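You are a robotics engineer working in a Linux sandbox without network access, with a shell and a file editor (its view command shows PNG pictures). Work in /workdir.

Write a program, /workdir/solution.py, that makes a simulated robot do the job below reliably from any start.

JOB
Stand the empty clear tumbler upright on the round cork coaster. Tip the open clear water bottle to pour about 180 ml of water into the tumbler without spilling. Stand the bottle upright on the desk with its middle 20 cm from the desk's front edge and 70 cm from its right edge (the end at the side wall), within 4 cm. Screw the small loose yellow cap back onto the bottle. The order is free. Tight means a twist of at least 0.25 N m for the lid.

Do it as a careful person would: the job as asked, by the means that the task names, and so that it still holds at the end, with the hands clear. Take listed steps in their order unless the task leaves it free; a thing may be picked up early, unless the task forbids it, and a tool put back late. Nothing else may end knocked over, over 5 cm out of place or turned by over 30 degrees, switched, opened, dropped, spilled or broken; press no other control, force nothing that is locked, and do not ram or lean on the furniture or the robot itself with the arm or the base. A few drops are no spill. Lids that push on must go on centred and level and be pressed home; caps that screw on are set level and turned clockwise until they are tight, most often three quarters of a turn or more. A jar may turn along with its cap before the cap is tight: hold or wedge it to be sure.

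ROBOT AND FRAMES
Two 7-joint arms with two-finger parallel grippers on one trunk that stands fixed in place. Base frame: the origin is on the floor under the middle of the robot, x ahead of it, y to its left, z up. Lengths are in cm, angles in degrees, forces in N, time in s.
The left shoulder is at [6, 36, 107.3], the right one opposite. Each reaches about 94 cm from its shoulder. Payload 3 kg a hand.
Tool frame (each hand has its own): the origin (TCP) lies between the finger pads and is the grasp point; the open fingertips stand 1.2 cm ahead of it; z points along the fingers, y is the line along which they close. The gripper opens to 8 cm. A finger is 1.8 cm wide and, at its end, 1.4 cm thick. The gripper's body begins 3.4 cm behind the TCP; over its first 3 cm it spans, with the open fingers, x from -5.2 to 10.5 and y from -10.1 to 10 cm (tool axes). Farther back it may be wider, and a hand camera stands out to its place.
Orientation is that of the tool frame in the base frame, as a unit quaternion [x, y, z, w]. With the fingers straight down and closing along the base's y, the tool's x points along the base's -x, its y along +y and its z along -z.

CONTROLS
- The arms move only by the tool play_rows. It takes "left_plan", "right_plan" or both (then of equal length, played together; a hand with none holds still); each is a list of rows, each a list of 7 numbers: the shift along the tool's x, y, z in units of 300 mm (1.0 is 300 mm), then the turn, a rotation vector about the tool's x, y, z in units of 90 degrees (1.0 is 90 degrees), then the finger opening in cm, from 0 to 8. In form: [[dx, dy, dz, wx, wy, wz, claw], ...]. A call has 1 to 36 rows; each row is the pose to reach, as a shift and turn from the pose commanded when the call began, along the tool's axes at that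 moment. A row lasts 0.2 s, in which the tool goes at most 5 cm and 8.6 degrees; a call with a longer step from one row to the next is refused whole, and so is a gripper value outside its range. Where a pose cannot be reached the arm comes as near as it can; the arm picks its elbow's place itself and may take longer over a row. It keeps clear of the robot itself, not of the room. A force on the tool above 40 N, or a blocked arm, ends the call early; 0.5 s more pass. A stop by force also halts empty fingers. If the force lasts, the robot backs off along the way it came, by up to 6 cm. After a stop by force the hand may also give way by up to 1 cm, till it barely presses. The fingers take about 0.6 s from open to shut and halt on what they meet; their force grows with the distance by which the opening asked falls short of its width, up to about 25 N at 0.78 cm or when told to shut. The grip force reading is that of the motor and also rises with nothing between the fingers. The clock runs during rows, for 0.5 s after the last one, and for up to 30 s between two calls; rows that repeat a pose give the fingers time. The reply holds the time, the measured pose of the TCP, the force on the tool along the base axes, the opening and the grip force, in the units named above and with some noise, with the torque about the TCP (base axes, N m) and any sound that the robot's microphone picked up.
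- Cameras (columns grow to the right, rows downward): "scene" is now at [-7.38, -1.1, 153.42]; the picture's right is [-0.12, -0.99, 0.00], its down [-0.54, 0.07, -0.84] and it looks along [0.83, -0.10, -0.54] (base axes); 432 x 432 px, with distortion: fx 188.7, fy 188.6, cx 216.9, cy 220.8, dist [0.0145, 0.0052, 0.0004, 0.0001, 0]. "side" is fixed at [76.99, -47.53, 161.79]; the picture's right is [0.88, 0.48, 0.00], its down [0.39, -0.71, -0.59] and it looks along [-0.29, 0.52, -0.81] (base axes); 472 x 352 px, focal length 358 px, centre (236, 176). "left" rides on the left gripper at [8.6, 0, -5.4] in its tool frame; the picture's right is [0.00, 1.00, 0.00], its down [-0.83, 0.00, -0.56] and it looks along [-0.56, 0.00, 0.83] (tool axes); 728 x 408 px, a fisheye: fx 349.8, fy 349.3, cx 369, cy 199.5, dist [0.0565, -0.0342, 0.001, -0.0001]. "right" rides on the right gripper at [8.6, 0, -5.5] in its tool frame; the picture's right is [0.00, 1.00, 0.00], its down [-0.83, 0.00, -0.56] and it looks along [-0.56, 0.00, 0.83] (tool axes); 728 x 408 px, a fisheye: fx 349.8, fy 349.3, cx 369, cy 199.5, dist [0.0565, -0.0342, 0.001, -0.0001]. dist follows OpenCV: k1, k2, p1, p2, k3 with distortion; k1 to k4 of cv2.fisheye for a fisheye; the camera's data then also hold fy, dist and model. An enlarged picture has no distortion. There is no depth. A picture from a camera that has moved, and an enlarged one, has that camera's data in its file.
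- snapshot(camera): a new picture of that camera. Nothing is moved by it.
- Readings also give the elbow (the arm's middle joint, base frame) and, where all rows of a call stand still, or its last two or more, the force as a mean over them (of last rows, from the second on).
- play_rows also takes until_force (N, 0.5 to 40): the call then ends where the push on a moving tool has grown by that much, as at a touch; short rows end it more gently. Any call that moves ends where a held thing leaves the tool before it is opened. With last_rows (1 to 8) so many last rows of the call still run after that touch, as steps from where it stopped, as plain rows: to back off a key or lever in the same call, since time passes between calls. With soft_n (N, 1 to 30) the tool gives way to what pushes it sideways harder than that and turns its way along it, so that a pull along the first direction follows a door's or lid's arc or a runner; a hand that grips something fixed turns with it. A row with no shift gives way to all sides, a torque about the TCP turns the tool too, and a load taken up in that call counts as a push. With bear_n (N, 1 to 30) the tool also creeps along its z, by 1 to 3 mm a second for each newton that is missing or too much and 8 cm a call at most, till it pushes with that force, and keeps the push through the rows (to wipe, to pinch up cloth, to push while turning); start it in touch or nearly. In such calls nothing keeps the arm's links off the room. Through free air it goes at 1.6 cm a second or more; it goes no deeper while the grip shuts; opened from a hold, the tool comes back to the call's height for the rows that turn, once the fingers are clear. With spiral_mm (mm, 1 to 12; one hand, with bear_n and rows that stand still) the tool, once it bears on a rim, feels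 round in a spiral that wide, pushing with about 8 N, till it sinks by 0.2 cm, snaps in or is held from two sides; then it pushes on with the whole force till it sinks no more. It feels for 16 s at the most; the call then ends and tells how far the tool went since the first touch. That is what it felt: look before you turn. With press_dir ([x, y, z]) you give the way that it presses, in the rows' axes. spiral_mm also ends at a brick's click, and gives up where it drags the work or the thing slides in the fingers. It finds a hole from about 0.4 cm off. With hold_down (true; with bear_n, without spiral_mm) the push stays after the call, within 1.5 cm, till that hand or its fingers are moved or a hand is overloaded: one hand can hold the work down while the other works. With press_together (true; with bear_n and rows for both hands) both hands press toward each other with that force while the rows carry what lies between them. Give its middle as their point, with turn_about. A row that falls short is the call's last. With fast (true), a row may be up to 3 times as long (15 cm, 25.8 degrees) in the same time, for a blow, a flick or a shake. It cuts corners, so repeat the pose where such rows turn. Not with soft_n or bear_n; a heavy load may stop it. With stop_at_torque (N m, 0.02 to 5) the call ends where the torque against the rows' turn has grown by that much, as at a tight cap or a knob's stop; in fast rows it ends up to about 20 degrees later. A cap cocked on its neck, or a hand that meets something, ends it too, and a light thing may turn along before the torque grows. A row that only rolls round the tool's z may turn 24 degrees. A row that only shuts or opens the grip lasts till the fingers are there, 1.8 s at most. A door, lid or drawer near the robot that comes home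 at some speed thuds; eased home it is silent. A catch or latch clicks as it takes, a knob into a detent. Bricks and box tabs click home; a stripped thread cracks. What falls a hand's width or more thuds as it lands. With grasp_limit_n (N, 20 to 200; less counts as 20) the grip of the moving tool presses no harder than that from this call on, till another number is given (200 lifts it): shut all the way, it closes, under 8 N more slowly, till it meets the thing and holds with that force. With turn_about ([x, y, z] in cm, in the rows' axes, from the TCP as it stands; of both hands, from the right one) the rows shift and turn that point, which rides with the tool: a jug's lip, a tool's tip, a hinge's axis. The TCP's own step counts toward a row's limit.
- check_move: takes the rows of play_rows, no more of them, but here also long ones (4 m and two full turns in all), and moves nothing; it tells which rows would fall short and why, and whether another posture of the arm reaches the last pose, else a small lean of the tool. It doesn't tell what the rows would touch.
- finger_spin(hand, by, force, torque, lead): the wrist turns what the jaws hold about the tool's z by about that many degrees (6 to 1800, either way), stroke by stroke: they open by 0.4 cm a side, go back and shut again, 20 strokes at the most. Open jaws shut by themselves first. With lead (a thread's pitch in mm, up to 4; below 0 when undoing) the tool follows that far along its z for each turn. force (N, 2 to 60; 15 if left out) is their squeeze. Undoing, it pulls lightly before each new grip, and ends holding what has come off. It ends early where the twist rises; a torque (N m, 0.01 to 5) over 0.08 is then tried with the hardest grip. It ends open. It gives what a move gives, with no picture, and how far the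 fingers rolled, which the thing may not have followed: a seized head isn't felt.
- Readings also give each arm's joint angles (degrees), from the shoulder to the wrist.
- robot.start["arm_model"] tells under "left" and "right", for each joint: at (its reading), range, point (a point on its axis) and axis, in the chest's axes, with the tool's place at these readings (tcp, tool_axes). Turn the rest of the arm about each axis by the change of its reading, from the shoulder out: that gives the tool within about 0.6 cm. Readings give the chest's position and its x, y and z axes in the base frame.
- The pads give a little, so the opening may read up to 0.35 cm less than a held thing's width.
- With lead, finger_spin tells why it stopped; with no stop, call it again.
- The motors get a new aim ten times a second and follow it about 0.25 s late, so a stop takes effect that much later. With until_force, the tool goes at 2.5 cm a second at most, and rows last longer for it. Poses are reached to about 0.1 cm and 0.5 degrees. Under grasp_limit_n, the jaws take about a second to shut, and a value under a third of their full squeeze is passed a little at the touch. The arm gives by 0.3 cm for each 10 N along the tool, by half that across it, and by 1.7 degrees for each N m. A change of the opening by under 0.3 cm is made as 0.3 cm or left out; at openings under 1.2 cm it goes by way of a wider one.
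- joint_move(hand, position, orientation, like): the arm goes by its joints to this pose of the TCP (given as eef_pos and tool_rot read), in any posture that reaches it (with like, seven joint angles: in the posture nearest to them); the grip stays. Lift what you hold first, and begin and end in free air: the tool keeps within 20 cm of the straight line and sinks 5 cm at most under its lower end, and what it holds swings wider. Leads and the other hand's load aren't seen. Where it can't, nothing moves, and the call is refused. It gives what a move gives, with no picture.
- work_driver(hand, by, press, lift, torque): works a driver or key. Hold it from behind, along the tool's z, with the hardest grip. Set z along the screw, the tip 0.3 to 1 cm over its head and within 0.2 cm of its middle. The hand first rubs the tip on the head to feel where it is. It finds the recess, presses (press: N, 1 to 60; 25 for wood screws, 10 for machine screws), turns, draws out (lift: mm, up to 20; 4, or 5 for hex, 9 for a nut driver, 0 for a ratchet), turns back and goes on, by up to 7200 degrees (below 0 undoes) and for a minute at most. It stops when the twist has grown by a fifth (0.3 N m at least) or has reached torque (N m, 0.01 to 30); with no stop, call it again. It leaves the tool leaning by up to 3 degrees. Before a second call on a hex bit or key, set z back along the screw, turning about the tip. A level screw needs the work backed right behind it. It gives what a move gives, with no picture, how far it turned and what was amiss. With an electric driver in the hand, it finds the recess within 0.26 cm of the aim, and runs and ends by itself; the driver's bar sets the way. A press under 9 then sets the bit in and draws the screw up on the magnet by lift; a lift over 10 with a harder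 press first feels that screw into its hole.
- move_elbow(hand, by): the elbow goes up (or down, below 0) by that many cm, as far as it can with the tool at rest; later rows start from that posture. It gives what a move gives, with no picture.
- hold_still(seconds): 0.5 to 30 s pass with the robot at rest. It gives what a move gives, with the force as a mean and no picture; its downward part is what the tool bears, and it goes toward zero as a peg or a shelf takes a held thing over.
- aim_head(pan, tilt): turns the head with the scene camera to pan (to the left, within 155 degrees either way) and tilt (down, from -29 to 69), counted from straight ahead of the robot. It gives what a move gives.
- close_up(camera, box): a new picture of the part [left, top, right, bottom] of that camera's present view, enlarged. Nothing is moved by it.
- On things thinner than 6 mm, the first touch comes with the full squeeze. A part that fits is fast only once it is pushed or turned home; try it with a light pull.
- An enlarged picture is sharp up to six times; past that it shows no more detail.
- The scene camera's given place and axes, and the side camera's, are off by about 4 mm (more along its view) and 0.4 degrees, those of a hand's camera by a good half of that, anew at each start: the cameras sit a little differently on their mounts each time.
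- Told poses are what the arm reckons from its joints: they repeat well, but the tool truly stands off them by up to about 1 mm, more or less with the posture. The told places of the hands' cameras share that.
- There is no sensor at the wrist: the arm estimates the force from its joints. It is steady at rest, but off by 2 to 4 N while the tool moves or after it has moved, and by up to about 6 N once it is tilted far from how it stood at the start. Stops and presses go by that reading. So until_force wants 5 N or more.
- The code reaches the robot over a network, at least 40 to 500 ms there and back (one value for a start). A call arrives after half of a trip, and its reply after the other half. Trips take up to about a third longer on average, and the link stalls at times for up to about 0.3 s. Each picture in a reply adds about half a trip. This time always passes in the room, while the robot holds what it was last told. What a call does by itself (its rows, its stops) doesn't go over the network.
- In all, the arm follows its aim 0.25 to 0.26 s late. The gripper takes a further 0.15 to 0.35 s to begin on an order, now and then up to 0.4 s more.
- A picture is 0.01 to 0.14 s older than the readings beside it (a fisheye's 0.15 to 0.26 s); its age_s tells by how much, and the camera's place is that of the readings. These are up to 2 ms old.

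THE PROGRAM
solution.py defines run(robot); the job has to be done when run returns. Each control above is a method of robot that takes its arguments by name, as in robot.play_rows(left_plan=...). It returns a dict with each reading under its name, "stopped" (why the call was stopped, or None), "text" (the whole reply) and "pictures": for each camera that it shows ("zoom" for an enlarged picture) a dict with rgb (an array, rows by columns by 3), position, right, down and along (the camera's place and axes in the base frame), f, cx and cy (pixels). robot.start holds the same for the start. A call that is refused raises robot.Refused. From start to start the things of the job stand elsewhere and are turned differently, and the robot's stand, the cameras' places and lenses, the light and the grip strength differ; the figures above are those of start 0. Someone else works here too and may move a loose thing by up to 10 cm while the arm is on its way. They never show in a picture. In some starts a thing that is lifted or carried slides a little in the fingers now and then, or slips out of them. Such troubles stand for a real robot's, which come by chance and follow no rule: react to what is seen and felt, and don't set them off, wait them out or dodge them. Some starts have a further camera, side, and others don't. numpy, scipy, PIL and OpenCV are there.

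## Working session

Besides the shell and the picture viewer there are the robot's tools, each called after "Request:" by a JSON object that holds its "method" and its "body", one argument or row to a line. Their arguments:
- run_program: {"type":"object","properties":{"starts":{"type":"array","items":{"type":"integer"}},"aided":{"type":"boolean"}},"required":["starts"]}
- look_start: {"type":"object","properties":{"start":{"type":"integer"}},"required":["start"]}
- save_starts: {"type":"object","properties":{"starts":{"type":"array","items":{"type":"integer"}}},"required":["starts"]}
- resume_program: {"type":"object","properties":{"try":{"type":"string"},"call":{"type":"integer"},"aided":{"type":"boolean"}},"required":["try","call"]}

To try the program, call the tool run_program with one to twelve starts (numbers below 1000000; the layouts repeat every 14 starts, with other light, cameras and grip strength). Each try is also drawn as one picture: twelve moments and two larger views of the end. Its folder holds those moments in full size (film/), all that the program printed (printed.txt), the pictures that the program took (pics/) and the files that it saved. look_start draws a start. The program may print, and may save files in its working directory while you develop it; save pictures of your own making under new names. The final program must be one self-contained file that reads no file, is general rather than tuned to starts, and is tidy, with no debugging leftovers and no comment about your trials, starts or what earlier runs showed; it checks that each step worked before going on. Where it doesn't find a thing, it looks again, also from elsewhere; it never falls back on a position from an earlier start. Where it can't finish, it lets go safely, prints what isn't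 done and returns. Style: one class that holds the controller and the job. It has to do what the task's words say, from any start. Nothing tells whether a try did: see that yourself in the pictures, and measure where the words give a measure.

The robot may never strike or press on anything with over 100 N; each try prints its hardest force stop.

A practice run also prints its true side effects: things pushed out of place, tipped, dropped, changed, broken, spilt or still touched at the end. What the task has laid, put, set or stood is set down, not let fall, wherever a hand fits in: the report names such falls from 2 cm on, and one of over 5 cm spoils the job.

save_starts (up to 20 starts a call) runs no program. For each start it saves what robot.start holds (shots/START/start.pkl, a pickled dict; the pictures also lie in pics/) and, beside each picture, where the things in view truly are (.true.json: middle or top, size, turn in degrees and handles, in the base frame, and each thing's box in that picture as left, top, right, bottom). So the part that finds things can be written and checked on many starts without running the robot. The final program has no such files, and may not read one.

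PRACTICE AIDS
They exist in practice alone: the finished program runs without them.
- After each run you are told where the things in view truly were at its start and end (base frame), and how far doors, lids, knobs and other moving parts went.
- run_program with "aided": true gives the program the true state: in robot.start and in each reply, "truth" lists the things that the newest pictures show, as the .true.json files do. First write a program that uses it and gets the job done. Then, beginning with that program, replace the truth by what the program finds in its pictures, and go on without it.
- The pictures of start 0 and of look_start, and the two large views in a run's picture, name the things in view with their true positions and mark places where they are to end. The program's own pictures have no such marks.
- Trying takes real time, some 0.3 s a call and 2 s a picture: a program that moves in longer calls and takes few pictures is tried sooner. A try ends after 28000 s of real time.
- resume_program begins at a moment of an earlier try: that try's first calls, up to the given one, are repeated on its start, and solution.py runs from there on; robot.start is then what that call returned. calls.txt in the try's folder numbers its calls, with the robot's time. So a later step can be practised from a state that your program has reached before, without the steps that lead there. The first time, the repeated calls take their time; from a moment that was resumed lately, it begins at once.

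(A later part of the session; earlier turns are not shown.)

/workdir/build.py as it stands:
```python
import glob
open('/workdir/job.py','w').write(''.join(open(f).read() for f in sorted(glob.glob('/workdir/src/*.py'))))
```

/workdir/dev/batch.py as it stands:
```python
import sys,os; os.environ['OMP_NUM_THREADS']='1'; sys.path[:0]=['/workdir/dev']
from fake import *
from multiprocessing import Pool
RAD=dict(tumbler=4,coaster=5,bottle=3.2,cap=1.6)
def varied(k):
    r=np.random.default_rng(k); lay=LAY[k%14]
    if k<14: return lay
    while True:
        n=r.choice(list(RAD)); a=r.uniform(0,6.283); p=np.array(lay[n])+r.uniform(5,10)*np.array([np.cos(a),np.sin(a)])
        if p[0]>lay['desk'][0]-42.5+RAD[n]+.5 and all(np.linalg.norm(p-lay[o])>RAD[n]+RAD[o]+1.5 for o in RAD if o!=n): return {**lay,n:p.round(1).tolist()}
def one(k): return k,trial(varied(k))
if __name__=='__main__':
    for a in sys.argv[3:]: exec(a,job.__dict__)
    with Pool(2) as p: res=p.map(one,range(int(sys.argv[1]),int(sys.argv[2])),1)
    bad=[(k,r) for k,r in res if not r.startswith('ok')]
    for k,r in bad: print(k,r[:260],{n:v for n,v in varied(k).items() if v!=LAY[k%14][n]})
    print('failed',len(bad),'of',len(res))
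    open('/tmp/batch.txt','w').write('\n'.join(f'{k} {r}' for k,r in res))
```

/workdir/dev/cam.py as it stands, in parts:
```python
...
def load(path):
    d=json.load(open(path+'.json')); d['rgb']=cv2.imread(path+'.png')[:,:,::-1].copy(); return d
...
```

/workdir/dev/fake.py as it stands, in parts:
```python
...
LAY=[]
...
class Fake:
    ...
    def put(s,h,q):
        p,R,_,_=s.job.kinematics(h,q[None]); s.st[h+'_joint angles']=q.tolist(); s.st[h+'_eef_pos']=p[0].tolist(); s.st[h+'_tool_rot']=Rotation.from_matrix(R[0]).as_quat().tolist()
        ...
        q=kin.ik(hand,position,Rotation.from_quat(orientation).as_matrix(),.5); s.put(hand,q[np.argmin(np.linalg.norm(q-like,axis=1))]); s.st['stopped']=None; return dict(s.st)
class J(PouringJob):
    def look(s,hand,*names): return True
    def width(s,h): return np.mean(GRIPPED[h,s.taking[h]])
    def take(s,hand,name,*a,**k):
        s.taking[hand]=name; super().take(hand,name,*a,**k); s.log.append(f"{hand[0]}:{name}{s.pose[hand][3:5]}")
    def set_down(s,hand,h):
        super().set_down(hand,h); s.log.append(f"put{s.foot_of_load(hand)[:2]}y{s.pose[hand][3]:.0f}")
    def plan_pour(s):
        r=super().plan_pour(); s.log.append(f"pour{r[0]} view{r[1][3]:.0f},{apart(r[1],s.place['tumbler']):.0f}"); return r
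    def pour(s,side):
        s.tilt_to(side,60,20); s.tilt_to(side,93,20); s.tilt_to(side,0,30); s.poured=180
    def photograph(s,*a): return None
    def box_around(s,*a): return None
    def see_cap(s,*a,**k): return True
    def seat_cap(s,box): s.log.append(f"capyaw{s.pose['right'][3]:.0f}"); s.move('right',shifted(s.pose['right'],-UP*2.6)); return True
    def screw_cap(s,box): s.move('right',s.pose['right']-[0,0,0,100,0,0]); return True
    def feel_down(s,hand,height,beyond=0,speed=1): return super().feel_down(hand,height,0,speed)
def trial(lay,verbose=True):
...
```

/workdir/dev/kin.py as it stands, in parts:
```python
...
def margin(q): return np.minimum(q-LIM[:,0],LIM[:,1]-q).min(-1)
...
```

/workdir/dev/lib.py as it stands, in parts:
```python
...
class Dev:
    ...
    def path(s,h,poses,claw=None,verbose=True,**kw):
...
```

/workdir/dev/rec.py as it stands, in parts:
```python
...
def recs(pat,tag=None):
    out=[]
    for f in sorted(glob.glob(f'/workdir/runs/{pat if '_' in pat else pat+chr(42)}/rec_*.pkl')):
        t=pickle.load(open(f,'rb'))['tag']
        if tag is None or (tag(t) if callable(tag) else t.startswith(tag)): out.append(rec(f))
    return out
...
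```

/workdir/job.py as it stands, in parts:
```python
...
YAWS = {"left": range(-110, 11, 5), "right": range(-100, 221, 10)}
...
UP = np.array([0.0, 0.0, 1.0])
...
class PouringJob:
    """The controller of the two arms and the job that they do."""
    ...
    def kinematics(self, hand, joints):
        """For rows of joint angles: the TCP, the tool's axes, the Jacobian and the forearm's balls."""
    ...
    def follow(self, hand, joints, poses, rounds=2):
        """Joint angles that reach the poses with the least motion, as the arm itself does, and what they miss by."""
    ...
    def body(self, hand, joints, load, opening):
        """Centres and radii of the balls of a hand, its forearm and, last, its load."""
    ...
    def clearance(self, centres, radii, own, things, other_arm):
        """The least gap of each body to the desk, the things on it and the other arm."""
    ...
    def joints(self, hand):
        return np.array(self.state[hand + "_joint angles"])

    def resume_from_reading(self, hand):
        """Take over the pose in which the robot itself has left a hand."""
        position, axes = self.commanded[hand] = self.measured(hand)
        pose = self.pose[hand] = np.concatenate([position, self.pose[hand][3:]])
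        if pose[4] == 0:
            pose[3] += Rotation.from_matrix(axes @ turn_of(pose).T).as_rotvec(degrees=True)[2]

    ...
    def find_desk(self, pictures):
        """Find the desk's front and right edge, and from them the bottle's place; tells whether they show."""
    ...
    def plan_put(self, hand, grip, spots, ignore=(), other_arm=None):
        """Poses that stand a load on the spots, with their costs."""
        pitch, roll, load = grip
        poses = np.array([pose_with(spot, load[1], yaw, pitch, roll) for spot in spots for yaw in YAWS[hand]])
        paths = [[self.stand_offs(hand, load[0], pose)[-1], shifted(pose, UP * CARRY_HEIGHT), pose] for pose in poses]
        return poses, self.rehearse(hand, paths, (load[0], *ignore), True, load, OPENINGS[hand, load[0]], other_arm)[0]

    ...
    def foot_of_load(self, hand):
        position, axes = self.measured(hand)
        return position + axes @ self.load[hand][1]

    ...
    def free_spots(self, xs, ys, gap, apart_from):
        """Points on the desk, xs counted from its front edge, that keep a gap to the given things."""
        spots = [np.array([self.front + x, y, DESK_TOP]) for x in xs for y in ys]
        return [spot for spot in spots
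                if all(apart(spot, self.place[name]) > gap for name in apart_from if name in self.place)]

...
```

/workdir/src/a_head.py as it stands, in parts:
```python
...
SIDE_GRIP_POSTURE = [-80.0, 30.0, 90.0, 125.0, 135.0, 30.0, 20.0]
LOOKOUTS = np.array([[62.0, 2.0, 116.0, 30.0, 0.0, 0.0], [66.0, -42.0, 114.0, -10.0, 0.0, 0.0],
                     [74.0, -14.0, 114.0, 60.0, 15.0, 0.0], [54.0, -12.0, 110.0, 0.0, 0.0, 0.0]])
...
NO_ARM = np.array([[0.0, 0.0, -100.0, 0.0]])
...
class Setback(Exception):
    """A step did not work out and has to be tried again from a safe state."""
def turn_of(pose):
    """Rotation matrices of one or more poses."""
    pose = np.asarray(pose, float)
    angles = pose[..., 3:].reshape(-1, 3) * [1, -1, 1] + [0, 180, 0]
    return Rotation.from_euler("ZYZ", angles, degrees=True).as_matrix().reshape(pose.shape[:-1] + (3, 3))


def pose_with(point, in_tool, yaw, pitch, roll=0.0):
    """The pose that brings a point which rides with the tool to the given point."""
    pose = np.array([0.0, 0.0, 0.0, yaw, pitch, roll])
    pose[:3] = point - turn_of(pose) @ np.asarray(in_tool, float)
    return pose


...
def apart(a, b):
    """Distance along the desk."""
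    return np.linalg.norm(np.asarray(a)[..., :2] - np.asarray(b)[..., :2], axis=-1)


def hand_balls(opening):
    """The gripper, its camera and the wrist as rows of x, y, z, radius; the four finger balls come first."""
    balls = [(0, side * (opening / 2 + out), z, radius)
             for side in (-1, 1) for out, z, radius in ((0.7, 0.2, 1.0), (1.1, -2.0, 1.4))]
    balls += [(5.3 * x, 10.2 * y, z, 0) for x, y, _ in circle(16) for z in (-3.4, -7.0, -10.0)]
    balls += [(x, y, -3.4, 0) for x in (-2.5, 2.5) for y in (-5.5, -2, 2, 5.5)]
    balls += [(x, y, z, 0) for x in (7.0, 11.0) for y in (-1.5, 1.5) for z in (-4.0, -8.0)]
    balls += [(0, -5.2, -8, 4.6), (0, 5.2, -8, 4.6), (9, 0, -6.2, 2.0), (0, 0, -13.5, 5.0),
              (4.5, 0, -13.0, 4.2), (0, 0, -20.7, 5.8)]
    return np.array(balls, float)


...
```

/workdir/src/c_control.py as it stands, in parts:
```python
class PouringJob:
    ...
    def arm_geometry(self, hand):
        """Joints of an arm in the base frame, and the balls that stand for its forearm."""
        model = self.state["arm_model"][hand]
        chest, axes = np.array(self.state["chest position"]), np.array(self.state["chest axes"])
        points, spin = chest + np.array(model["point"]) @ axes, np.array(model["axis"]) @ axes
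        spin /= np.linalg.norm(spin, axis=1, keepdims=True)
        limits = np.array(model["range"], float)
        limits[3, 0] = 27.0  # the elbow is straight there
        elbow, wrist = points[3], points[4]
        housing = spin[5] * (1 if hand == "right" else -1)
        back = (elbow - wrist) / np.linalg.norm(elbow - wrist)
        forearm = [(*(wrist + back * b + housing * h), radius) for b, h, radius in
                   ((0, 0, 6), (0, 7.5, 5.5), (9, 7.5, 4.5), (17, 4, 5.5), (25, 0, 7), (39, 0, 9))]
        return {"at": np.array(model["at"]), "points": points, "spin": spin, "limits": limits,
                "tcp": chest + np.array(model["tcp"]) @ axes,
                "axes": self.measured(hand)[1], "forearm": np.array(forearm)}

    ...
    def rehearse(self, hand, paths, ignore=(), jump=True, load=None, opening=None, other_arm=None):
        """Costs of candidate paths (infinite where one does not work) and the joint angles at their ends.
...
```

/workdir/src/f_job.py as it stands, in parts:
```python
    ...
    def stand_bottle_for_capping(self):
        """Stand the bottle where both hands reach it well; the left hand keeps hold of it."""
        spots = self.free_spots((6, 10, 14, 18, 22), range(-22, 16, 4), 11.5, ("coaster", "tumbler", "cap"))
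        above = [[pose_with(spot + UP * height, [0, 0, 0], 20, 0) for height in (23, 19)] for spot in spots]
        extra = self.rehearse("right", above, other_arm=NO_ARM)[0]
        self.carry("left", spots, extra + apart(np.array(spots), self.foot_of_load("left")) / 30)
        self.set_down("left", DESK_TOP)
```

View /tmp/o.png

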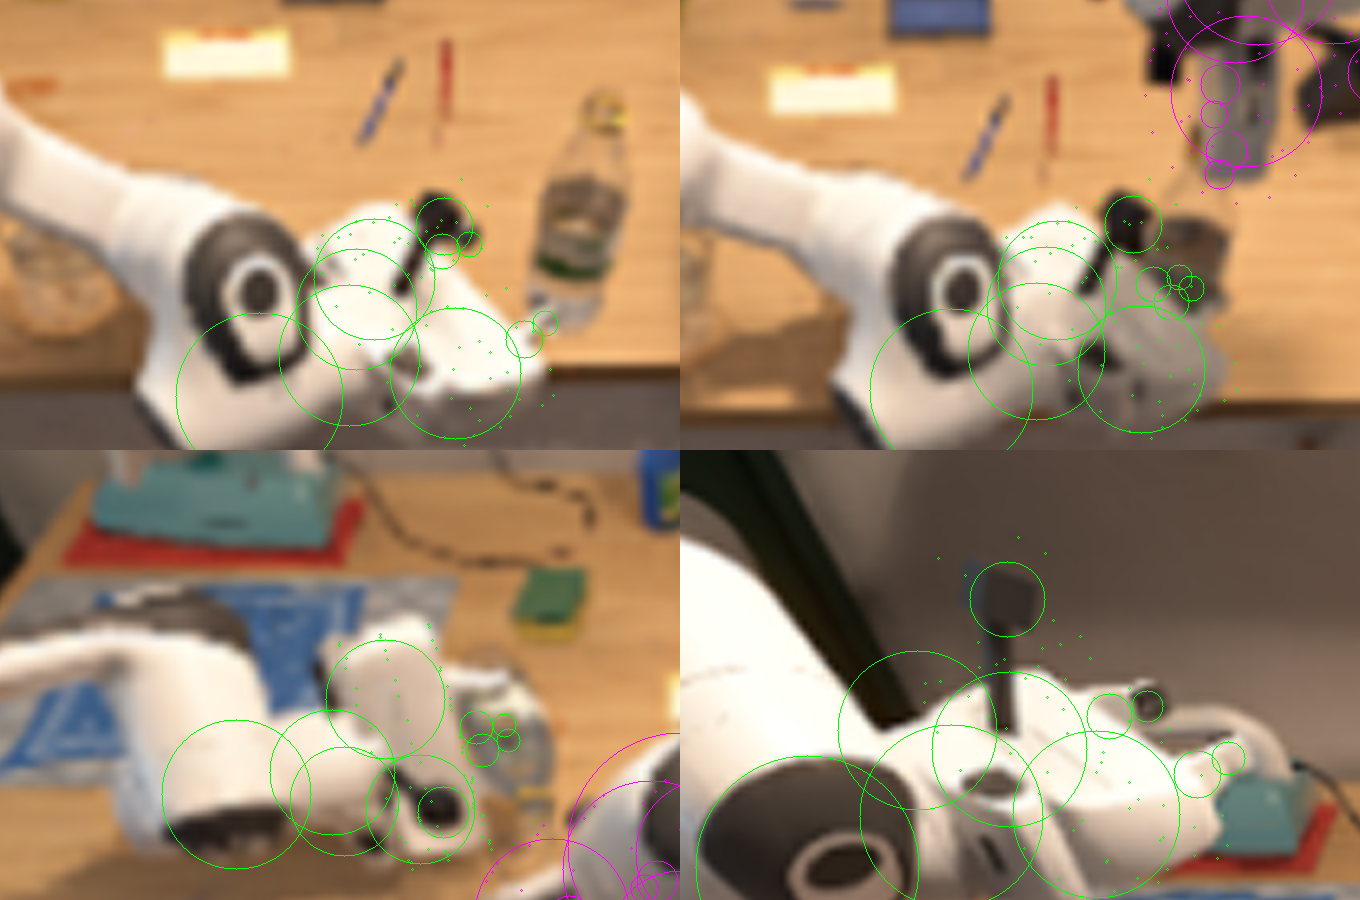

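```bash
cd /workdir && python - <<'E'
import re
def sub(f,a,b):
    s=open(f).read(); assert a in s,(f,a); open(f,'w').write(s.replace(a,b))
sub('src/a_head.py',"(4.5, 0, -13.0, 4.2), (0, 0, -20.7, 5.8)]","(4.5, 0, -13.0, 4.2), (0, 0, -20.7, 5.8), (0, 0, -25.5, 5.5)]")
sub('src/c_control.py',"((0, 0, 6), (0, 7.5, 5.5)","((0, 0, 7), (0, 7.5, 5.5)")
sub('src/f_job.py',"""        extra = self.rehearse("right", above, other_arm=NO_ARM)[0]
""","""        extra = self.rehearse("right", above, other_arm=NO_ARM)[0] + np.maximum(24 - apart(spots, self.place["cap"]), 0) / 4
""")
E
python build.py && time python dev/batch.py 0 42 && cut -c1-420 /tmp/batch.txt | head -14; awk '{n=gsub(/l:bottle/,""); if(n>1) printf "%s ",$1}' /tmp/batch.txt
```

```text
1 FAIL pour_water: there is no way to carry the bottle to its place cpu4 sim94 n44 | r:cap[10.  0.] put[ 72. -36.]y20 r:tumbler[20.  0.] put[63.7 13.7]y20 l:bottle[-90.  90.] pour(-45, 1) view60,12 {}
15 FAIL pour_water: there is no way to carry the bottle to its place cpu4 sim94 n44 | r:cap[10.  0.] put[ 72. -36.]y20 r:tumbler[20.  0.] put[63.7 13.7]y20 l:bottle[-90.  90.] pour(-45, 1) view60,12 {'cap': [71.7, -4.5]}
18 FAIL place_tumbler: the right hand can't get at the tumbler cpu2 sim31 n16 | r:cap[20.  0.] put[ 72. -36.]y20 {'coaster': [88.0, 5.3]}
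29 FAIL pour_water: there is no way to carry the bottle to its place cpu4 sim94 n44 | r:cap[20.  0.] put[ 72. -36.]y20 r:tumbler[20.  0.] put[63.7 13.7]y20 l:bottle[-90.  90.] pour(-45, 1) view60,12 {'cap': [61.4, 1.4]}
31 FAIL pour_water: the left hand can't get at the bottle cpu2 sim57 n31 | r:cap[10.  0.] put[ 66. -36.]y20 r:tumbler[20.  0.] put[ 64.9 -11.9]y20 {'bottle': [98.7, 16.0]}
41 FAIL fit_cap: the right hand can't get at the cap cpu4 sim91 n39 | r:tumbler[10.  0.] put[62.7  0.2]y40 l:bottle[-40.  90.] pour(-60, 1) view50,12 put[ 59. -18.]y-45 {'bottle': [65.9, 14.0]}
failed 6 of 42
0 ok cpu6 sim175 n86 | r:cap[80. 12.] put[ 72. -36.]y80 r:tumbler[80.  0.] put[76.8  1.3]y80 l:bottle[-35.  90.] pour(-35, 1) view50,12 put[68. 10.]y-40 r:cap[10.  0.] capyaw40 r:bottle[-30.  12.] put[78. -9.]y-30
1 FAIL pour_water: there is no way to carry the bottle to its place cpu4 sim94 n44 | r:cap[10.  0.] put[ 72. -36.]y20 r:tumbler[20.  0.] put[63.7 13.7]y20 l:bottle[-90.  90.] pour(-45, 1) view60,12
2 ok cpu6 sim170 n82 | r:cap[60. 12.] put[ 77. -36.]y60 r:tumbler[60. 10.] put[84.5 -4.3]y-20 l:bottle[-35.  90.] pour(-60, -1) view90,12 put[ 69. -10.]y-60 r:cap[10.  0.] capyaw20 r:bottle[-70.  12.] put[ 83. -14.]y-40
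3 ok cpu4 sim163 n83 | r:cap[10.  0.] put[ 66. -36.]y20 r:tumbler[20.  0.] put[ 64.9 -11.9]y20 l:bottle[-25.  90.] pour(-50, 1) view40,12 put[68.  2.]y-50 r:cap[10.  0.] capyaw40 r:bottle[-50.   0.] put[ 78. -14.]y-50
4 ok cpu5 sim165 n80 | r:cap[20.  0.] put[ 72. -36.]y20 r:tumbler[20.  0.] put[79.5  0.4]y80 l:bottle[-45.  90.] pour(-65, -1) view100,12 put[64. -6.]y-65 r:cap[10.  0.] capyaw40 r:bottle[-60.   0.] put[78. -9.]y-60
5 ok cpu5 sim165 n78 | r:cap[40. 12.] put[ 72. -36.]y40 r:tumbler[40.  0.] put[79.5  0.9]y90 l:bottle[-45.  90.] pour(-65, -1) view100,12 put[64. -6.]y-65 r:cap[10.  0.] capyaw40 r:bottle[-60.   0.] put[78. -9.]y-60
6 ok cpu5 sim176 n85 | r:cap[90. 12.] put[ 72. -36.]y90 r:tumbler[90.  0.] put[79.5 -2. ]y90 l:bottle[-40.  90.] pour(-30, 1) view60,12 put[68. 10.]y-40 r:cap[10.  0.] capyaw40 r:bottle[-30.  12.] put[ 78. -14.]y-30
7 ok cpu5 sim165 n82 | r:cap[20. 12.] put[ 83. -30.]y-70 r:tumbler[-70.   0.] put[69.9 -6.7]y-70 l:bottle[-45.  90.] pour(-45, 1) view40,12 put[69.  6.]y-45 r:cap[10.  0.] capyaw30 r:bottle[-50.  12.] put[83. -9.]y-10
8 ok cpu5 sim174 n85 | r:cap[10.  0.] put[ 72. -36.]y10 r:tumbler[10.  0.] put[76.7  8. ]y-50 l:bottle[-45.  90.] pour(-35, 1) view50,12 put[64. 14.]y-35 r:cap[10.  0.] capyaw40 r:bottle[-30.  12.] put[78. -4.]y-30
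9 ok cpu7 sim175 n85 | r:cap[0. 0.] put[ 78. -42.]y0 r:tumbler[ 0. 10.] put[78.8  6.2]y0 l:bottle[-20.  90.] pour(-35, 1) view50,12 put[64. 14.]y-35 r:cap[10.  0.] capyaw40 r:bottle[-30.  12.] put[78. -9.]y-30
10 ok cpu7 sim180 n84 | r:cap[70.  0.] put[ 67. -36.]y70 r:tumbler[70. 10.] put[61.  18.7]y50 l:bottle[-100.   90.] pour(-70, -1) view110,12 put[59. -2.]y-30 r:cap[10.  0.] capyaw40 r:bottle[-30.   0.] put[73. -9.]y-30
11 ok cpu7 sim205 n98 | r:tumbler[10.  0.] put[73.7  6.4]y100 l:bottle[-40.  90.] pour(-35, 1) view50,12 put[ 59. -14.]y-60 r:cap[-30.  12.] put[ 67. -36.]y-30 l:bottle[-60.  90.] put[ 59. -10.]y-60 r:cap[-30.   0.] capyaw40 r:bottle[-60.   0.] put[73. -9.]y-60
12 ok cpu6 sim172 n85 | r:cap[10. 12.] put[ 72. -36.]y10 r:tumbler[10.  0.] put[66.3 -3.5]y10 l:bottle[-20.  90.] pour(-45, 1) view40,12 put[68. 10.]y-45 r:cap[10.  0.] capyaw50 r:bottle[-30.  12.] put[78. -4.]y-30
13 ok cpu4 sim170 n83 | r:cap[80.  0.] put[ 67. -36.]y80 r:tumbler[80.  0.] put[62.7  0.2]y80 l:bottle[-40.  90.] pour(-45, 1) view50,12 put[63. 14.]y-45 r:cap[10.  0.] capyaw50 r:bottle[-50.   0.] put[73. -9.]y-50
11 
real	1m53.354s
user	3m38.333s
sys	0m0.680s
```

```bash
cd /workdir && cat > /tmp/a.py <<'E'
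import sys; sys.path[:0]=['/workdir/dev']
from fake import *
import fake
class K(J):
    def stand_bottle_for_capping(s):
        spots = s.free_spots((6, 10, 14, 18, 22), range(-22, 16, 4), 11.5, ("coaster", "tumbler", "cap"))
        above = [[pose_with(spot + UP * height, [0, 0, 0], 20, 0) for height in (23, 19)] for spot in spots]
        extra = s.rehearse("right", above, other_arm=NO_ARM)[0]
        poses,cost=s.plan_put('left',(90,180,s.load['left']),spots)
        cost=cost.reshape(len(spots),-1)
        print('now',s.pose['left'],s.joints('left'),s.place)
        for sp,e,c in zip(spots,extra,cost):
            if np.isfinite(c.min()): print(sp[:2],round(e,1),round(c.min(),1),[y for y,v in zip(YAWS['left'],c) if v<c.min()+1])
        super().stand_bottle_for_capping()
    def carry_to(s,hand,goal):
        r=super().carry_to(hand,goal); print('carry',hand,goal,r); return r
fake.J=K
print(LAY[int(sys.argv[1])]); print(trial(LAY[int(sys.argv[1])]))
E
python /tmp/a.py 1
```

```text
{'tumbler': [78.2, -21.9], 'coaster': [63.7, 13.7], 'bottle': [80.1, 9.4], 'cap': [69.0, 1.7], 'desk': [100.5, -2.0]}
carry right [ 72.  -36.   78.1  20.    0.    0. ] True
carry right [62.6 16.7 83.8 20.   0.   0. ] True
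carry left [ 74.8  25.4  84.7 -45.   90.  180. ] True
now [ 74.8  25.4  84.7 -45.   90.  180. ] [-59.4  85.2  69.9 104.9  88.9  20.7   0.6] {'coaster': array([63.7, 13.7, 75. ]), 'cap': array([ 72., -36.,  75.]), 'tumbler': array([63.7, 13.7, 75.6])}
[76. 14.] inf 6.2 [-100, -95]
[80.  2.] inf 6.1 [-90, -85]
[80.  6.] inf 4.2 [-85, -80]
[80. 10.] inf 4.8 [-90, -85, -80, -75]
[80. 14.] inf 5.3 [-75, -70, -65]
FAIL pour_water: there is no way to carry the bottle to its place cpu4 sim94 n44 | r:cap[10.  0.] put[ 72. -36.]y20 r:tumbler[20.  0.] put[63.7 13.7]y20 l:bottle[-90.  90.] pour(-45, 1) view60,12
```

```bash
cd /workdir && cat > /tmp/a.py <<'E'
import sys; sys.path[:0]=['/workdir/dev']
from fake import *
import fake
class K(J):
    def stand_bottle_for_capping(s):
        print('now',s.pose['left'],s.joints('left'),s.place)
        for spot in ([64,-2],[64,-10],[64,-18],[64,-26],[72,-10],[72,-18]):
          for yaw in (-10,-20,-30,-45,-60,-75,-90):
            p=pose_with(np.array([*spot,75.]),s.load['left'][1],yaw,90,180)
            q=s.joints('left')[None]
            for k in np.linspace(0,1,20): q,m=s.follow('left',q,(s.pose['left']+(p-s.pose['left'])*k)[None],4)
            c,r,o=s.body('left',q,s.load['left'],8)
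            Q=kin.ik('left',p[:3],turn_of(p)); 
            ok=np.zeros(0)
            if len(Q):
                c2,r2,o2=s.body('left',Q,s.load['left'],8); g=s.clearance(c2,r2,o2,s.place,NO_ARM); ok=np.where(kin.margin(Q)>5,g,-9)
            print(spot,yaw,q[0],m,s.clearance(c,r,o,s.place,NO_ARM),s.clearance(c,r,o,{},NO_ARM),'| best',len(ok) and (ok.max().round(1),Q[ok.argmax()]))
        raise Setback('x')
fake.J=K
print(trial(LAY[int(sys.argv[1])]))
E
python /tmp/a.py 1
```

```text
now [ 74.8  25.4  84.7 -45.   90.  180. ] [-59.4  85.2  69.9 104.9  88.9  20.7   0.6] {'coaster': array([63.7, 13.7, 75. ]), 'cap': array([ 72., -36.,  75.]), 'tumbler': array([63.7, 13.7, 75.6])}
[64, -2] -10 [-32.   99.   66.6 115.9 157.5  79.  -73.4] [0.3] [1.2] [3.2] | best (np.float64(1.3), array([-115.9,  -47.9,  156.7,  112.6, -138.5,   62.4,   -1. ]))
[64, -2] -20 [-36.3  99.   67.  115.3 153.3  64.7 -71.9] [0.1] [0.7] [3.1] | best (np.float64(0.8), array([-120. ,  -46.2,  158.4,  115.4, -153.6,   65. ,    5. ]))
[64, -2] -30 [-37.9  96.1  67.  113.3 149.4  51.6 -66.3] [0.] [-0.7] [3.] | best (np.float64(-0.7), array([  84. ,   60.9,  -46.9,  115.4, -156.8,   60.7,   31. ]))
[64, -2] -45 [-38.1  92.8  68.2 108.2 137.   33.3 -52.1] [0.] [-2.3] [2.3] | best (np.float64(-2.3), array([  98.5,   88.4,  -63.2,  116.1, -157.8,   67. ,   63. ]))
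[64, -2] -60 [-37.9  93.6  72.2 104.3 108.9  18.1 -25.9] [0.] [-2.7] [3.] | best (np.float64(-2.7), array([ 56.4,  51. , -31.6, 115.4, 157.3,  83.1,  29. ]))
[64, -2] -75 [-34.6  84.5  66.9 104.8  75.4  24.4  12.9] [0.] [-5.] [2.5] | best (np.float64(-5.0), array([-128.7,  -54.6,  147.1,  109.4,  141.3,   91.9,   33. ]))
[64, -2] -90 [-29.   77.7  58.5  99.1  56.6  40.7  34.5] [0.] [-6.8] [2.5] | best (np.float64(-6.8), array([ 152.7,  -75.3, -123.8,   98.7,   60.4,   42.9,   33. ]))
[64, -10] -10 [-17.9  99.   69.  105.1 162.2  81.8 -72.4] [0.4] [3.3] [3.3] | best (np.float64(3.0), array([-156.6,  -53.4, -155.2,  104.1, -152.3,   77. ,  -29. ]))
[64, -10] -20 [-22.5  99.   69.  105.7 157.7  68.3 -71.4] [0.3] [3.2] [3.2] | best (np.float64(3.0), array([  33.4,   48.8,   10.8,  105.7, -158.1,   68.5,  -17. ]))
[64, -10] -30 [-25.4  98.5  69.4 104.2 153.1  54.5 -68.3] [0.] [2.8] [2.8] | best (np.float64(3.0), array([ 158.1,  -89.7, -115.1,  105.1,  157. ,   58.1,  -61. ]))
[64, -10] -45 [-25.9  94.5  69.3  99.5 142.6  35.9 -55.3] [0.] [-3.] [1.7] | best (np.float64(3.0), array([ -83.7,  -83.7,  118.5,  105.2, -158.4,   58. ,   55. ]))
[64, -10] -60 [-25.5  94.9  73.   94.5 117.1  19.5 -32. ] [0.] [-3.8] [3.] | best (np.float64(1.8), array([ 50.4,  50.7, -19. , 105.6, 157.6,  71.9,  23. ]))
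[64, -10] -75 [-23.5  88.6  69.5  95.4  80.1  20.7   8.8] [0.] [-3.7] [2.5] | best (np.float64(-3.6), array([-124. ,  -57.5,  149. ,  101.4,  147.1,   84. ,   35. ]))
[64, -10] -90 [-18.6  81.2  60.1  90.9  59.5  36.7  34.1] [0.] [-7.3] [2.5] | best (np.float64(-7.3), array([-25. ,  94. ,  70.7,  93.4,  36.3,  27.3,  45. ]))
[64, -18] -10 [ -3.6  99.   71.8  90.8 164.   81.2 -72.1] [2.8] [3.] [4.7] | best (np.float64(3.0), array([-158.1,  -65.2, -144.3,   89.9, -155.4,   77.6,  -41. ]))
[64, -18] -20 [ -8.1  99.   70.9  92.6 162.   69.  -70.3] [0.4] [2.9] [3.3] | best (np.float64(3.0), array([-150.4,  -58.1, -157.9,   92.2, -157.7,   67.1,  -29. ]))
[64, -18] -30 [-11.6  99.   71.3  92.  156.8  55.6 -68. ] [0.3] [2.3] [2.9] | best (np.float64(3.0), array([  51.4,   54.3,   -6. ,   92.3, -158.6,   56.8,   -7. ]))
[64, -18] -45 [-12.8  96.1  70.9  87.7 146.5  36.7 -56.5] [0.] [-1.8] [1.4] | best (np.float64(3.0), array([ -90.3,  -78. ,  124.5,   91.5, -158.8,   49.8,   43. ]))
[64, -18] -60 [-12.1  95.8  74.   82.2 121.5  20.1 -33.6] [0.] [-1.6] [3.] | best (np.float64(3.0), array([ 41.3,  54.4,  -2.9,  92.2, 156.3,  59.7,  15. ]))
[64, -18] -75 [-10.7  91.2  71.1  83.   82.8  19.    7.9] [0.] [-0.2] [2.5] | best (np.float64(-0.2), array([-124.2,  -60.7,  154.8,   89.5,  149. ,   73.4,   35. ]))
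[64, -18] -90 [-6.6 84.5 60.8 79.2 61.  34.4 35.6] [0.] [-3.7] [2.5] | best (np.float64(-3.7), array([-130.5,  -65.1,  155.8,   80.6,  133. ,   82. ,   41. ]))
[64, -26] -10 [ 12.4  99.   76.1  71.1 164.   77.  -72.4] [7.4] [5.3] [7.8] | best (np.float64(3.0), array([-152.2,  -77.7, -137.9,   69.6, -157.8,   74.2,  -51. ]))
[64, -26] -20 [  7.7  99.   73.2  74.3 164.   66.  -69.4] [2.5] [4.3] [4.6] | best (np.float64(3.0), array([-149.7,  -70.5, -148.5,   73.7, -158.9,   64. ,  -41. ]))
[64, -26] -30 [  4.2  99.   72.7  74.8 160.5  53.7 -66.2] [0.5] [3.1] [3.1] | best (np.float64(3.0), array([  42.4,   63.9,   10.5,   74.6, -158.8,   53. ,  -23. ]))
[64, -26] -45 [  2.5  97.5  72.5  70.7 148.8  34.7 -55.2] [0.] [1.5] [1.7] | best (np.float64(3.0), array([ 10. ,  81.4,  53.7,  73.2, 158.7,  41.8, -39. ]))
[64, -26] -60 [  3.7  96.6  74.8  65.  121.   19.  -29.2] [0.] [1.8] [3.] | best (np.float64(3.0), array([-157.2,  -69.1, -149.3,   71.8,  145. ,   40.7,   -3. ]))
[64, -26] -75 [ 4.8 92.5 70.5 66.3 82.1 19.3 12.9] [0.] [2.5] [2.5] | best (np.float64(2.5), array([-156.2,  -70. , -152.9,   68.4,  120.2,   43.6,   19. ]))
[64, -26] -90 [ 8.3 88.5 59.8 61.6 60.5 34.6 40.9] [0.] [2.5] [2.5] | best (np.float64(2.5), array([10.9, 84.8, 53.1, 61. , 69.1, 38.1, 39. ]))
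[72, -10] -10 [-13.4  99.   71.3  89.1 163.4  70.  -70.2] [0.4] [1.1] [1.1] | best (np.float64(3.0), array([-157.6,  -60. , -157.8,   88.3, -155.4,   66.7,  -31. ]))
[72, -10] -20 [-17.   99.   71.6  88.9 158.2  56.9 -68. ] [0.3] [-0.3] [-0.3] | best (np.float64(3.0), array([  53. ,   58. ,  -17.6,   87.6, -150.6,   52. ,   -3. ]))
[72, -10] -30 [-18.4  97.   70.9  86.7 152.6  44.2 -61.6] [0.] [-4.] [0.4] | best (np.float64(3.0), array([-113.7,  -64.2,  144.1,   88.2, -158.7,   49.2,   19. ]))
[72, -10] -45 [-18.1  95.2  72.   80.9 134.8  26.4 -44.2] [0.] [-6.2] [2.6] | best (np.float64(1.2), array([ -94.2,  -93. ,  112.7,   88.6, -158.7,   52.7,   61. ]))
[72, -10] -60 [-17.4  94.6  74.5  79.   97.3  16.3  -8.6] [0.] [-4.7] [2.5] | best (np.float64(-4.7), array([-129.9,  -61.1,  154.4,   88.5,  157.1,   67.8,   33. ]))
[72, -10] -75 [-14.2  86.5  64.   78.6  69.4  27.9  27. ] [0.] [-7.3] [2.5] | best (np.float64(-7.3), array([-10.9,  81. ,  56.8,  78. ,  78.7,  33.2,  25. ]))
[72, -10] -90 [-9.  84.7 55.6 69.  52.7 45.8 46.6] [0.] [-2.8] [2.5] | best (np.float64(-2.2), array([ 4.8, 72.7, 29.3, 67.3, 81.8, 60. , 41. ]))
[72, -18] -10 [  1.8  99.   74.1  72.4 164.   68.  -70.1] [3.9] [1.] [1.7] | best (np.float64(3.0), array([-156.6,  -72. , -147.7,   71.5, -156.9,   65.3,  -43. ]))
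[72, -18] -20 [ -1.9  99.   72.7  73.6 162.1  56.2 -66.7] [0.6] [-0.4] [0.1] | best (np.float64(3.0), array([  33.1,   65.4,   13.7,   73. , -157. ,   54.2,  -27. ]))
[72, -18] -30 [ -4.   98.6  72.7  71.9 155.5  43.4 -61.7] [0.] [-2.2] [0.4] | best (np.float64(3.0), array([  52.5,   65.1,  -15.8,   72.4, -158.2,   44.8,   -1. ]))
[72, -18] -45 [ -3.5  96.5  72.8  66.  137.4  25.6 -43.4] [0.] [-1.] [2.6] | best (np.float64(2.5), array([-100.1,  -90. ,  116.3,   71.9, -157.7,   42.1,   51. ]))
[72, -18] -60 [-2.5 95.4 74.7 63.9 98.5 16.2 -6.3] [0.] [0.9] [2.5] | best (np.float64(0.9), array([ 49.1,  66.6, -19.3,  73.1, 158.3,  56.3,  31. ]))
[72, -18] -75 [-0.3 89.4 63.9 63.8 69.8 26.8 30. ] [0.] [-2.6] [2.5] | best (np.float64(-2.6), array([ 56.3,  76.2, -38.3,  68.6, 155.6,  71.6,  49. ]))
[72, -18] -90 [ 5.3 89.8 55.2 51.8 52.6 45.6 51.4] [0.] [-0.3] [2.5] | best (np.float64(-0.3), array([ 32.5,  77.6,  -7.2,  51. , 115.3,  70.3,  49. ]))
FAIL pour_water: x cpu5 sim94 n44 | r:cap[10.  0.] put[ 72. -36.]y20 r:tumbler[20.  0.] put[63.7 13.7]y20 l:bottle[-90.  90.] pour(-45, 1) view60,12
```

```bash
cd /workdir && cat > /tmp/a.py <<'E'
import sys; sys.path[:0]=['/workdir/dev']
from fake import *
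import fake
class K(J):
    def stand_bottle_for_capping(s):
        spots = s.free_spots((6, 10, 14, 18, 22), range(-22, 16, 4), 11.5, ("coaster", "tumbler", "cap"))
        above = [[pose_with(spot + UP * height, [0, 0, 0], 20, 0) for height in (23, 19)] for spot in spots]
        extra = s.rehearse("right", above, other_arm=NO_ARM)[0]+ np.maximum(24 - apart(spots, s.place["cap"]), 0) / 4+ apart(np.array(spots), s.foot_of_load("left")) / 30
        q=s.joints('left')[None]; z0=s.kinematics('left',q)[3][0,-1,2]
        for k in range(5):
            s.state['left_joint angles']=q[0].tolist()
            poses,cost=s.plan_put('left',(90,180,s.load['left']),spots); cost=cost+np.repeat(extra,len(YAWS['left'])); i=cost.argmin()
            c,r,o=s.body('left',q,s.load['left'],8)
            print('  ',round(s.kinematics('left',q)[3][0,-1,2]-z0,1),q[0],s.clearance(c,r,o,s.place,NO_ARM),'->',cost[i].round(1),poses[i][:4])
            for _ in range(4):
                n=np.linalg.svd(s.kinematics('left',q)[2][0])[2][-1]*5
                e=s.kinematics('left',np.vstack([q+n,q-n]))[3][:,-1,2]; q=q+n*(1 if e[0]>e[1] else -1); q=s.follow('left',q,s.pose['left'][None])[0]
        raise Setback('x')
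fake.J=K
for i in map(int,sys.argv[1:]): print(i); trial(LAY[i])
E
python /tmp/a.py 0 1 2 3 7 10 11 13
```

```text
0
   0.0 [-22.2  72.5  47.2  76.9 126.8  34.3  -3.8] [3.] -> 0.9 [ 67.7  10.3  83.  -50. ]
   2.9 [-14.5  65.7  34.5  78.5 133.5  40.9   2.6] [3.] -> 0.9 [ 67.7  10.3  83.  -50. ]
   4.6 [ -5.3  61.   21.2  80.  139.9  46.7   9. ] [3.] -> 0.9 [ 67.7  10.3  83.  -50. ]
   5.1 [  4.9  58.5   7.7  81.2 146.1  51.5  15.4] [3.] -> 0.9 [ 67.7  10.3  83.  -50. ]
   5.1 [  4.9  58.5   7.7  81.2 146.1  51.5  15.4] [3.] -> 0.9 [ 67.7  10.3  83.  -50. ]
1
   0.0 [-59.4  85.2  69.9 104.9  88.9  20.7   0.6] [3.] -> inf [  64.1  -21.6   83.  -110. ]
   5.5 [-54.5  74.3  61.5 105.2  97.7  30.9   1.5] [3.] -> 3.0 [ 63.7  -5.8  83.  -30. ]
   9.9 [-47.7  64.3  51.9 105.9 105.1  40.9   4. ] [3.] -> 3.9 [ 63.7  -5.8  83.  -30. ]
   13.0 [-39.   56.1  41.  106.8 111.7  50.1   7.2] [3.] -> 5.4 [ 63.7 -21.7  83.  -50. ]
   14.7 [-28.7  50.1  29.  107.7 117.7  58.1  10.8] [3.] -> 4.8 [ 63.9 -21.6  83.  -70. ]
2
   0.0 [ -5.3  71.9  50.1  82.8 121.5  34.6  -3.1] [3.] -> 0.3 [ 68.8  -9.7  83.  -55. ]
   3.2 [  2.4  64.5  37.8  84.4 128.2  41.9   2.8] [3.] -> 0.3 [ 68.8  -9.7  83.  -55. ]
   5.1 [ 11.7  59.2  25.   85.7 134.5  48.3   8.7] [3.] -> 0.3 [ 68.8  -9.6  83.  -65. ]
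   5.8 [ 22.1  56.   11.6  87.  140.6  53.8  14.6] [3.] -> 0.3 [ 68.8  -9.6  83.  -65. ]
   5.8 [ 22.1  56.   11.6  87.  140.6  53.8  14.6] [3.] -> 0.3 [ 68.8  -9.6  83.  -65. ]
3
   0.0 [-12.9  69.9  47.3  83.7 125.   36.6  -3.4] [3.] -> 0.6 [ 67.7   2.3  83.  -50. ]
   2.9 [ -4.7  62.9  35.   85.2 131.4  43.6   2.8] [3.] -> 0.6 [ 67.7   2.3  83.  -50. ]
   4.6 [  5.   58.   22.   86.6 137.5  49.7   8.9] [3.] -> 0.6 [ 76.   -1.6  83.  -85. ]
   5.1 [ 15.6  55.3   8.6  87.8 143.4  54.9  15. ] [3.] -> 0.6 [ 76.   -1.6  83.  -85. ]
   5.1 [ 15.6  55.3   8.6  87.8 143.4  54.9  15. ] [3.] -> 0.6 [ 76.   -1.6  83.  -85. ]
7
   0.0 [-19.9  75.   53.2  79.8 120.1  31.7  -4.5] [3.] -> 0.7 [ 68.8   6.3  83.  -55. ]
   3.5 [-12.8  67.3  41.   81.4 127.   39.1   1.4] [3.] -> 0.7 [ 68.8   6.4  83.  -65. ]
   5.7 [ -4.1  61.5  28.1  82.9 133.5  45.7   7.3] [3.] -> 0.7 [ 68.8   6.4  83.  -65. ]
   6.8 [  5.9  57.8  14.8  84.2 139.8  51.3  13.3] [3.] -> 0.7 [ 68.8   6.4  83.  -65. ]
   6.9 [ 11.2  56.8   8.1  84.8 142.9  53.8  16.3] [3.] -> 0.7 [ 68.8   6.4  83.  -65. ]
10
   0.0 [-71.2  73.6  64.4 146.3  87.2  28.   -8.3] [3.] -> 3.4 [ 58.7  -1.8  83.  -30. ]
   5.7 [-64.3  61.5  60.2 146.3  93.4  40.2  -8.3] [3.] -> 1.8 [ 58.7  -1.8  83.  -35. ]
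   10.0 [-55.8  50.4  54.  146.7  98.5  51.9  -6.9] [3.] -> 2.3 [ 58.7  -1.8  83.  -35. ]
   12.6 [-45.4  41.3  45.4 147.1 102.9  62.3  -5. ] [3.] -> 3.0 [ 58.7  -1.8  83.  -35. ]
   13.9 [-33.1  34.8  34.9 147.7 106.7  71.   -3. ] [3.] -> 3.0 [ 58.7 -13.7  83.  -50. ]
11
   0.0 [-32.   68.9  48.8  88.6 124.6  37.4  -5.2] [3.] -> 1.7 [ 58.8 -13.6  83.  -65. ]
   3.1 [-23.6  61.4  36.8  90.1 130.6  44.8   1.1] [3.] -> 1.7 [ 58.8 -13.6  83.  -65. ]
   4.9 [-13.8  56.1  24.1  91.5 136.4  51.1   7.2] [3.] -> 1.7 [ 58.8 -13.6  83.  -65. ]
   5.6 [ -2.9  53.1  10.9  92.7 142.   56.5  13.2] [3.] -> 1.7 [ 58.8 -13.6  83.  -65. ]
   5.6 [ -2.9  53.1  10.9  92.7 142.   56.5  13.2] [3.] -> 1.7 [ 58.8 -13.6  83.  -65. ]
13
   0.0 [-34.9  66.5  53.  103.2 122.8  39.7 -10.1] [3.] -> 0.6 [ 62.7  14.3  83.  -50. ]
   3.6 [-26.4  57.8  42.2 104.7 127.8  47.9  -3.8] [3.] -> 0.6 [ 62.7  14.3  83.  -45. ]
   5.8 [-16.1  51.3  30.4 106.  132.7  55.    2.1] [3.] -> 0.6 [ 62.7  14.3  83.  -45. ]
   6.8 [ -4.6  47.1  17.8 107.1 137.6  61.    7.7] [3.] -> 0.6 [ 62.7  14.3  83.  -50. ]
   6.9 [  1.4  45.9  11.4 107.6 140.   63.7  10.5] [3.] -> 0.6 [ 62.7  14.3  83.  -50. ]
```

```bash
cd /workdir && cat > dev/sub.py <<'E'
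def sub(f,a,b):
    s=open('/workdir/'+f).read(); assert s.count(a)==1,(f,a,s.count(a)); open('/workdir/'+f,'w').write(s.replace(a,b))
E
python - <<'E'
import sys; sys.path[:0]=['/workdir/dev']
from sub import sub
sub('src/f_job.py','''the left hand keeps hold of it."""
''','''the left hand keeps hold of it."""
        if self.joints("left")[1] > SUNKEN_ARM:
            self.state = self.robot.move_elbow(hand="left", by=5)
            self.resume_from_reading("left")
''')
sub('src/a_head.py','''LOOKOUTS =''','''SUNKEN_ARM = 72.0  # from this angle of the second joint on, the elbow hangs too low to reach across the desk
LOOKOUTS =''')
sub('dev/fake.py','''class J(''','''    def move_elbow(s,hand,by):
        j=s.job; q=j.joints(hand)[None]; z0=j.kinematics(hand,q)[3][0,-1,2]
        for _ in range(40):
            n=np.linalg.svd(j.kinematics(hand,q)[2][0])[2][-1]*2
            e=j.kinematics(hand,np.vstack([q+n,q-n]))[3][:,-1,2]; q=j.follow(hand,q+n*(1 if e[0]>e[1] else -1),j.pose[hand][None])[0]
            if e.max()>z0+by: break
        s.put(hand,q[0]); j.log.append('elbow'); return dict(s.st)
class J(''')
E
python build.py && time python dev/batch.py 0 70 ; awk '{n=gsub(/l:bottle/,""); if(n>1) printf "%s ",$1}' /tmp/batch.txt
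```

```text
18 FAIL place_tumbler: the right hand can't get at the tumbler cpu2 sim31 n16 | r:cap[20.  0.] put[ 72. -36.]y20 {'coaster': [88.0, 5.3]}
31 FAIL pour_water: the left hand can't get at the bottle cpu2 sim57 n31 | r:cap[10.  0.] put[ 66. -36.]y20 r:tumbler[20.  0.] put[ 64.9 -11.9]y20 {'bottle': [98.7, 16.0]}
41 FAIL fit_cap: the right hand can't get at the cap cpu4 sim91 n39 | r:tumbler[10.  0.] put[62.7  0.2]y40 l:bottle[-40.  90.] pour(-60, 1) view50,12 put[ 59. -18.]y-45 {'bottle': [65.9, 14.0]}
50 FAIL place_tumbler: the right hand can't get at the tumbler cpu2 sim32 n16 | r:cap[20.  0.] put[ 72. -36.]y20 {'coaster': [83.8, 11.1]}
56 FAIL place_tumbler: the right hand can't get at the tumbler cpu3 sim32 n16 | r:cap[50. 12.] put[ 72. -36.]y70 {'coaster': [86.6, 2.3]}
61 FAIL place_bottle: the coaster lies on the bottle's place cpu3 sim134 n62 | r:cap[40. 12.] put[ 72. -36.]y40 r:tumbler[40.  0.] put[80.6 -7.4]y40 l:bottle[-45.  90.] pour(-65, -1) view100,12 elbow put[ 64. -10.]y-65 r:cap[10.  0.] capyaw30 {'coaster': [80.6, -7.4]}
62 FAIL place_bottle: the coaster lies on the bottle's place cpu3 sim134 n63 | r:cap[60. 12.] put[ 72. -36.]y60 r:tumbler[60.  0.] put[ 79.4 -10.9]y60 l:bottle[-40.  90.] pour(-70, -1) view100,12 elbow put[ 64. -10.]y-65 r:cap[10.  0.] capyaw30 {'coaster': [79.4, -10.9]}
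failed 7 of 70
11 53 
real	3m8.842s
user	6m6.568s
sys	0m1.079s
```

```bash
cd /workdir; cat dev/evalsurvey.py dev/evalshots.py | cut -c1-260; cat > /tmp/a.py <<'E'
import sys; sys.path[:0]=['/workdir/dev']
from rec import *
import job, fake, glob
from job import *
sets=[]
for r in sorted(glob.glob('runs/021*')):
    c=recs(r[5:],'calibrate')
    for i in range(0,len(c)-1,2): sets.append((r[5:]+f'_{c[i]["n"]}',[c[i]['pic'],c[i+1]['pic']],c[i+1]['truth']['desk']['top']))
for name,pics,top in sets:
    j=PouringJob(fake.Fake()); j.find_desk(pics); print(name,j.goal[:2]-top[:2]+[22.5,12],j.front-top[0]+42.5)
E
python /tmp/a.py
```

```text
import sys,json,os; os.environ['OMP_NUM_THREADS']='1'; sys.path.insert(0,'/workdir/dev')
from rec import *
import job,time
from job import *
from multiprocessing import Pool
cv2.setNumThreads(1); np.set_printoptions(precision=1)
class R:
    def __init__(s,st): s.start=st
    def snapshot(s,camera): return s.start
    def play_rows(s,**k): return s.start
class J(PouringJob):
    def try_travel(s,*a,**k): return False
def one(n):
    st=pickle.load(open(f'/workdir/shots/{n}/start.pkl','rb')); j=J(R(st)); lay={}; t=time.time()
    for f in glob.glob(f'/workdir/shots/{n}/pics/*.true.json'):
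        for th in json.load(open(f))['things']: lay[{'water bottle':'bottle','lid':'cap'}.get(th['name'],th['name'])]=np.array(th.get('centre',th.get('top'))[:2])
    try: j.survey(); res=''
    except Setback as e: res=str(e)
    return n,res,j.goal[:2]-(lay['desk']-[22.5,12]),{k:round(float(apart(v,lay[k])),1) for k,v in j.place.items() if k in lay},j.room,time.time()-t
if __name__=='__main__':
    with Pool(2) as Q: out=Q.map(one,range(40))
    G=np.array([o[2] for o in out]); print('goal err mean',G.mean(0),'sd',G.std(0),'max',np.abs(G).max(0),'cpu',max(o[5] for o in out))
    for o in out:
        if o[1] or max(o[3].values())>.7: print(*o[:4])
    save(sheet([cv2.cvtColor(cv2.resize(np.uint8(np.clip(o[4]*20,0,255))[::-1,::-1],None,fx=2,fy=2,interpolation=0),cv2.COLOR_GRAY2RGB)//2+60 for o in out[:28]],4))
    np.save('/workdir/dev/room.npy',out[0][4])
import sys,json,os; os.environ['OMP_NUM_THREADS']='1'; sys.path.insert(0,'/workdir/dev')
from rec import *
import job,time,fake
from job import *
from multiprocessing import Pool
cv2.setNumThreads(1); np.set_printoptions(precision=2)
def start(n):
    st=pickle.load(open(f'/workdir/shots/{n}/start.pkl','rb')); P=[]; cal=[]
    for h in ('left','right'):
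        p=st['pictures'][h]; R=Rotation.from_quat(st[h+'_tool_rot']).as_matrix(); t=np.array(st[h+'_eef_pos'])
        f,s=locate(p,CUES['pads'],t,(.9,.9,.9),.08,R.T); p['position']=p['position']+t-f; P.append(p); cal.append(s)
    lay=dict(fake.LAY[n%14])
    for f in glob.glob(f'/workdir/shots/{n}/pics/*.true.json'):
        for t in json.load(open(f))['things']:
            k={'water bottle':'bottle','lid':'cap'}.get(t['name'],t['name']); lay[k]=t.get('centre',t.get('top'))[:2]
    return P,lay,cal
def two(P,cues,f,front):
    G=np.array([front+23,-10,f[2]])+grid((22,46,0),.5); S=np.array([match(p,cues,G) for p in P]); s=S.sum(0)
    far=apart(G,f)>4; out=[]
    for m in (~far,far):
        c=G[m][np.argsort(-s[m])[:1]][0]; b,_=locate(P,cues,c,(.5,.5,0),.25); out+=[b,np.array([match(p,cues,b[None])[0] for p in P])]
    return out
def one(a):
    n,name=a; P,lay,cal=start(n); f=np.array([*lay[name],75.]); b,s,fb,fs=two(P,CUES[name],f,lay['desk'][0]-42.5)
    return f"{n:2d} err{(b-f)[:2].round(1)} s{s} false{fs}@{fb[:2].round()}"+(' <<<' if fs.sum()>s.sum()-.15 else ''),s,fs
if __name__=='__main__':
    for name in sys.argv[1:]:
        with Pool(2) as Q: R=Q.map(one,[(n,name) for n in range(40)])
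        s=np.array([r[1] for r in R]); fs=np.array([r[2] for r in R])
        print(name,'true best-view',np.sort(s.max(1))[:8],'false best-view',np.sort(fs.max(1))[::-1][:6])
        for r in R:
            if '<<<' in r[0] or r[1].max()<np.sort(s.max(1))[3]: print('  ',r[0])
021_start10_4 [0.3 1.1] 0.40025130777646467
021_start10_210 [-0.1 -0.1] 0.0002665385507967244
021_start3_4 [-0.2  0. ] -0.2499999999999929
021_start3_22 [-0.2 -0.4] -0.19999999999999574
021_start3_164 [-0.3 -0.3] -0.29999999999999716
021_start3_230 [-0.2 -0.4] -0.19999999999999574
021_start4_4 [-0.5  0.5] -0.5999009999668488
021_start4_181 [-0.3  0.3] -0.3499105192008045
021_start7_4 [-1.7 -0.4] -1.6499999999999986
021_start7_175 [-1.6  0. ] -1.6499999999999915
```

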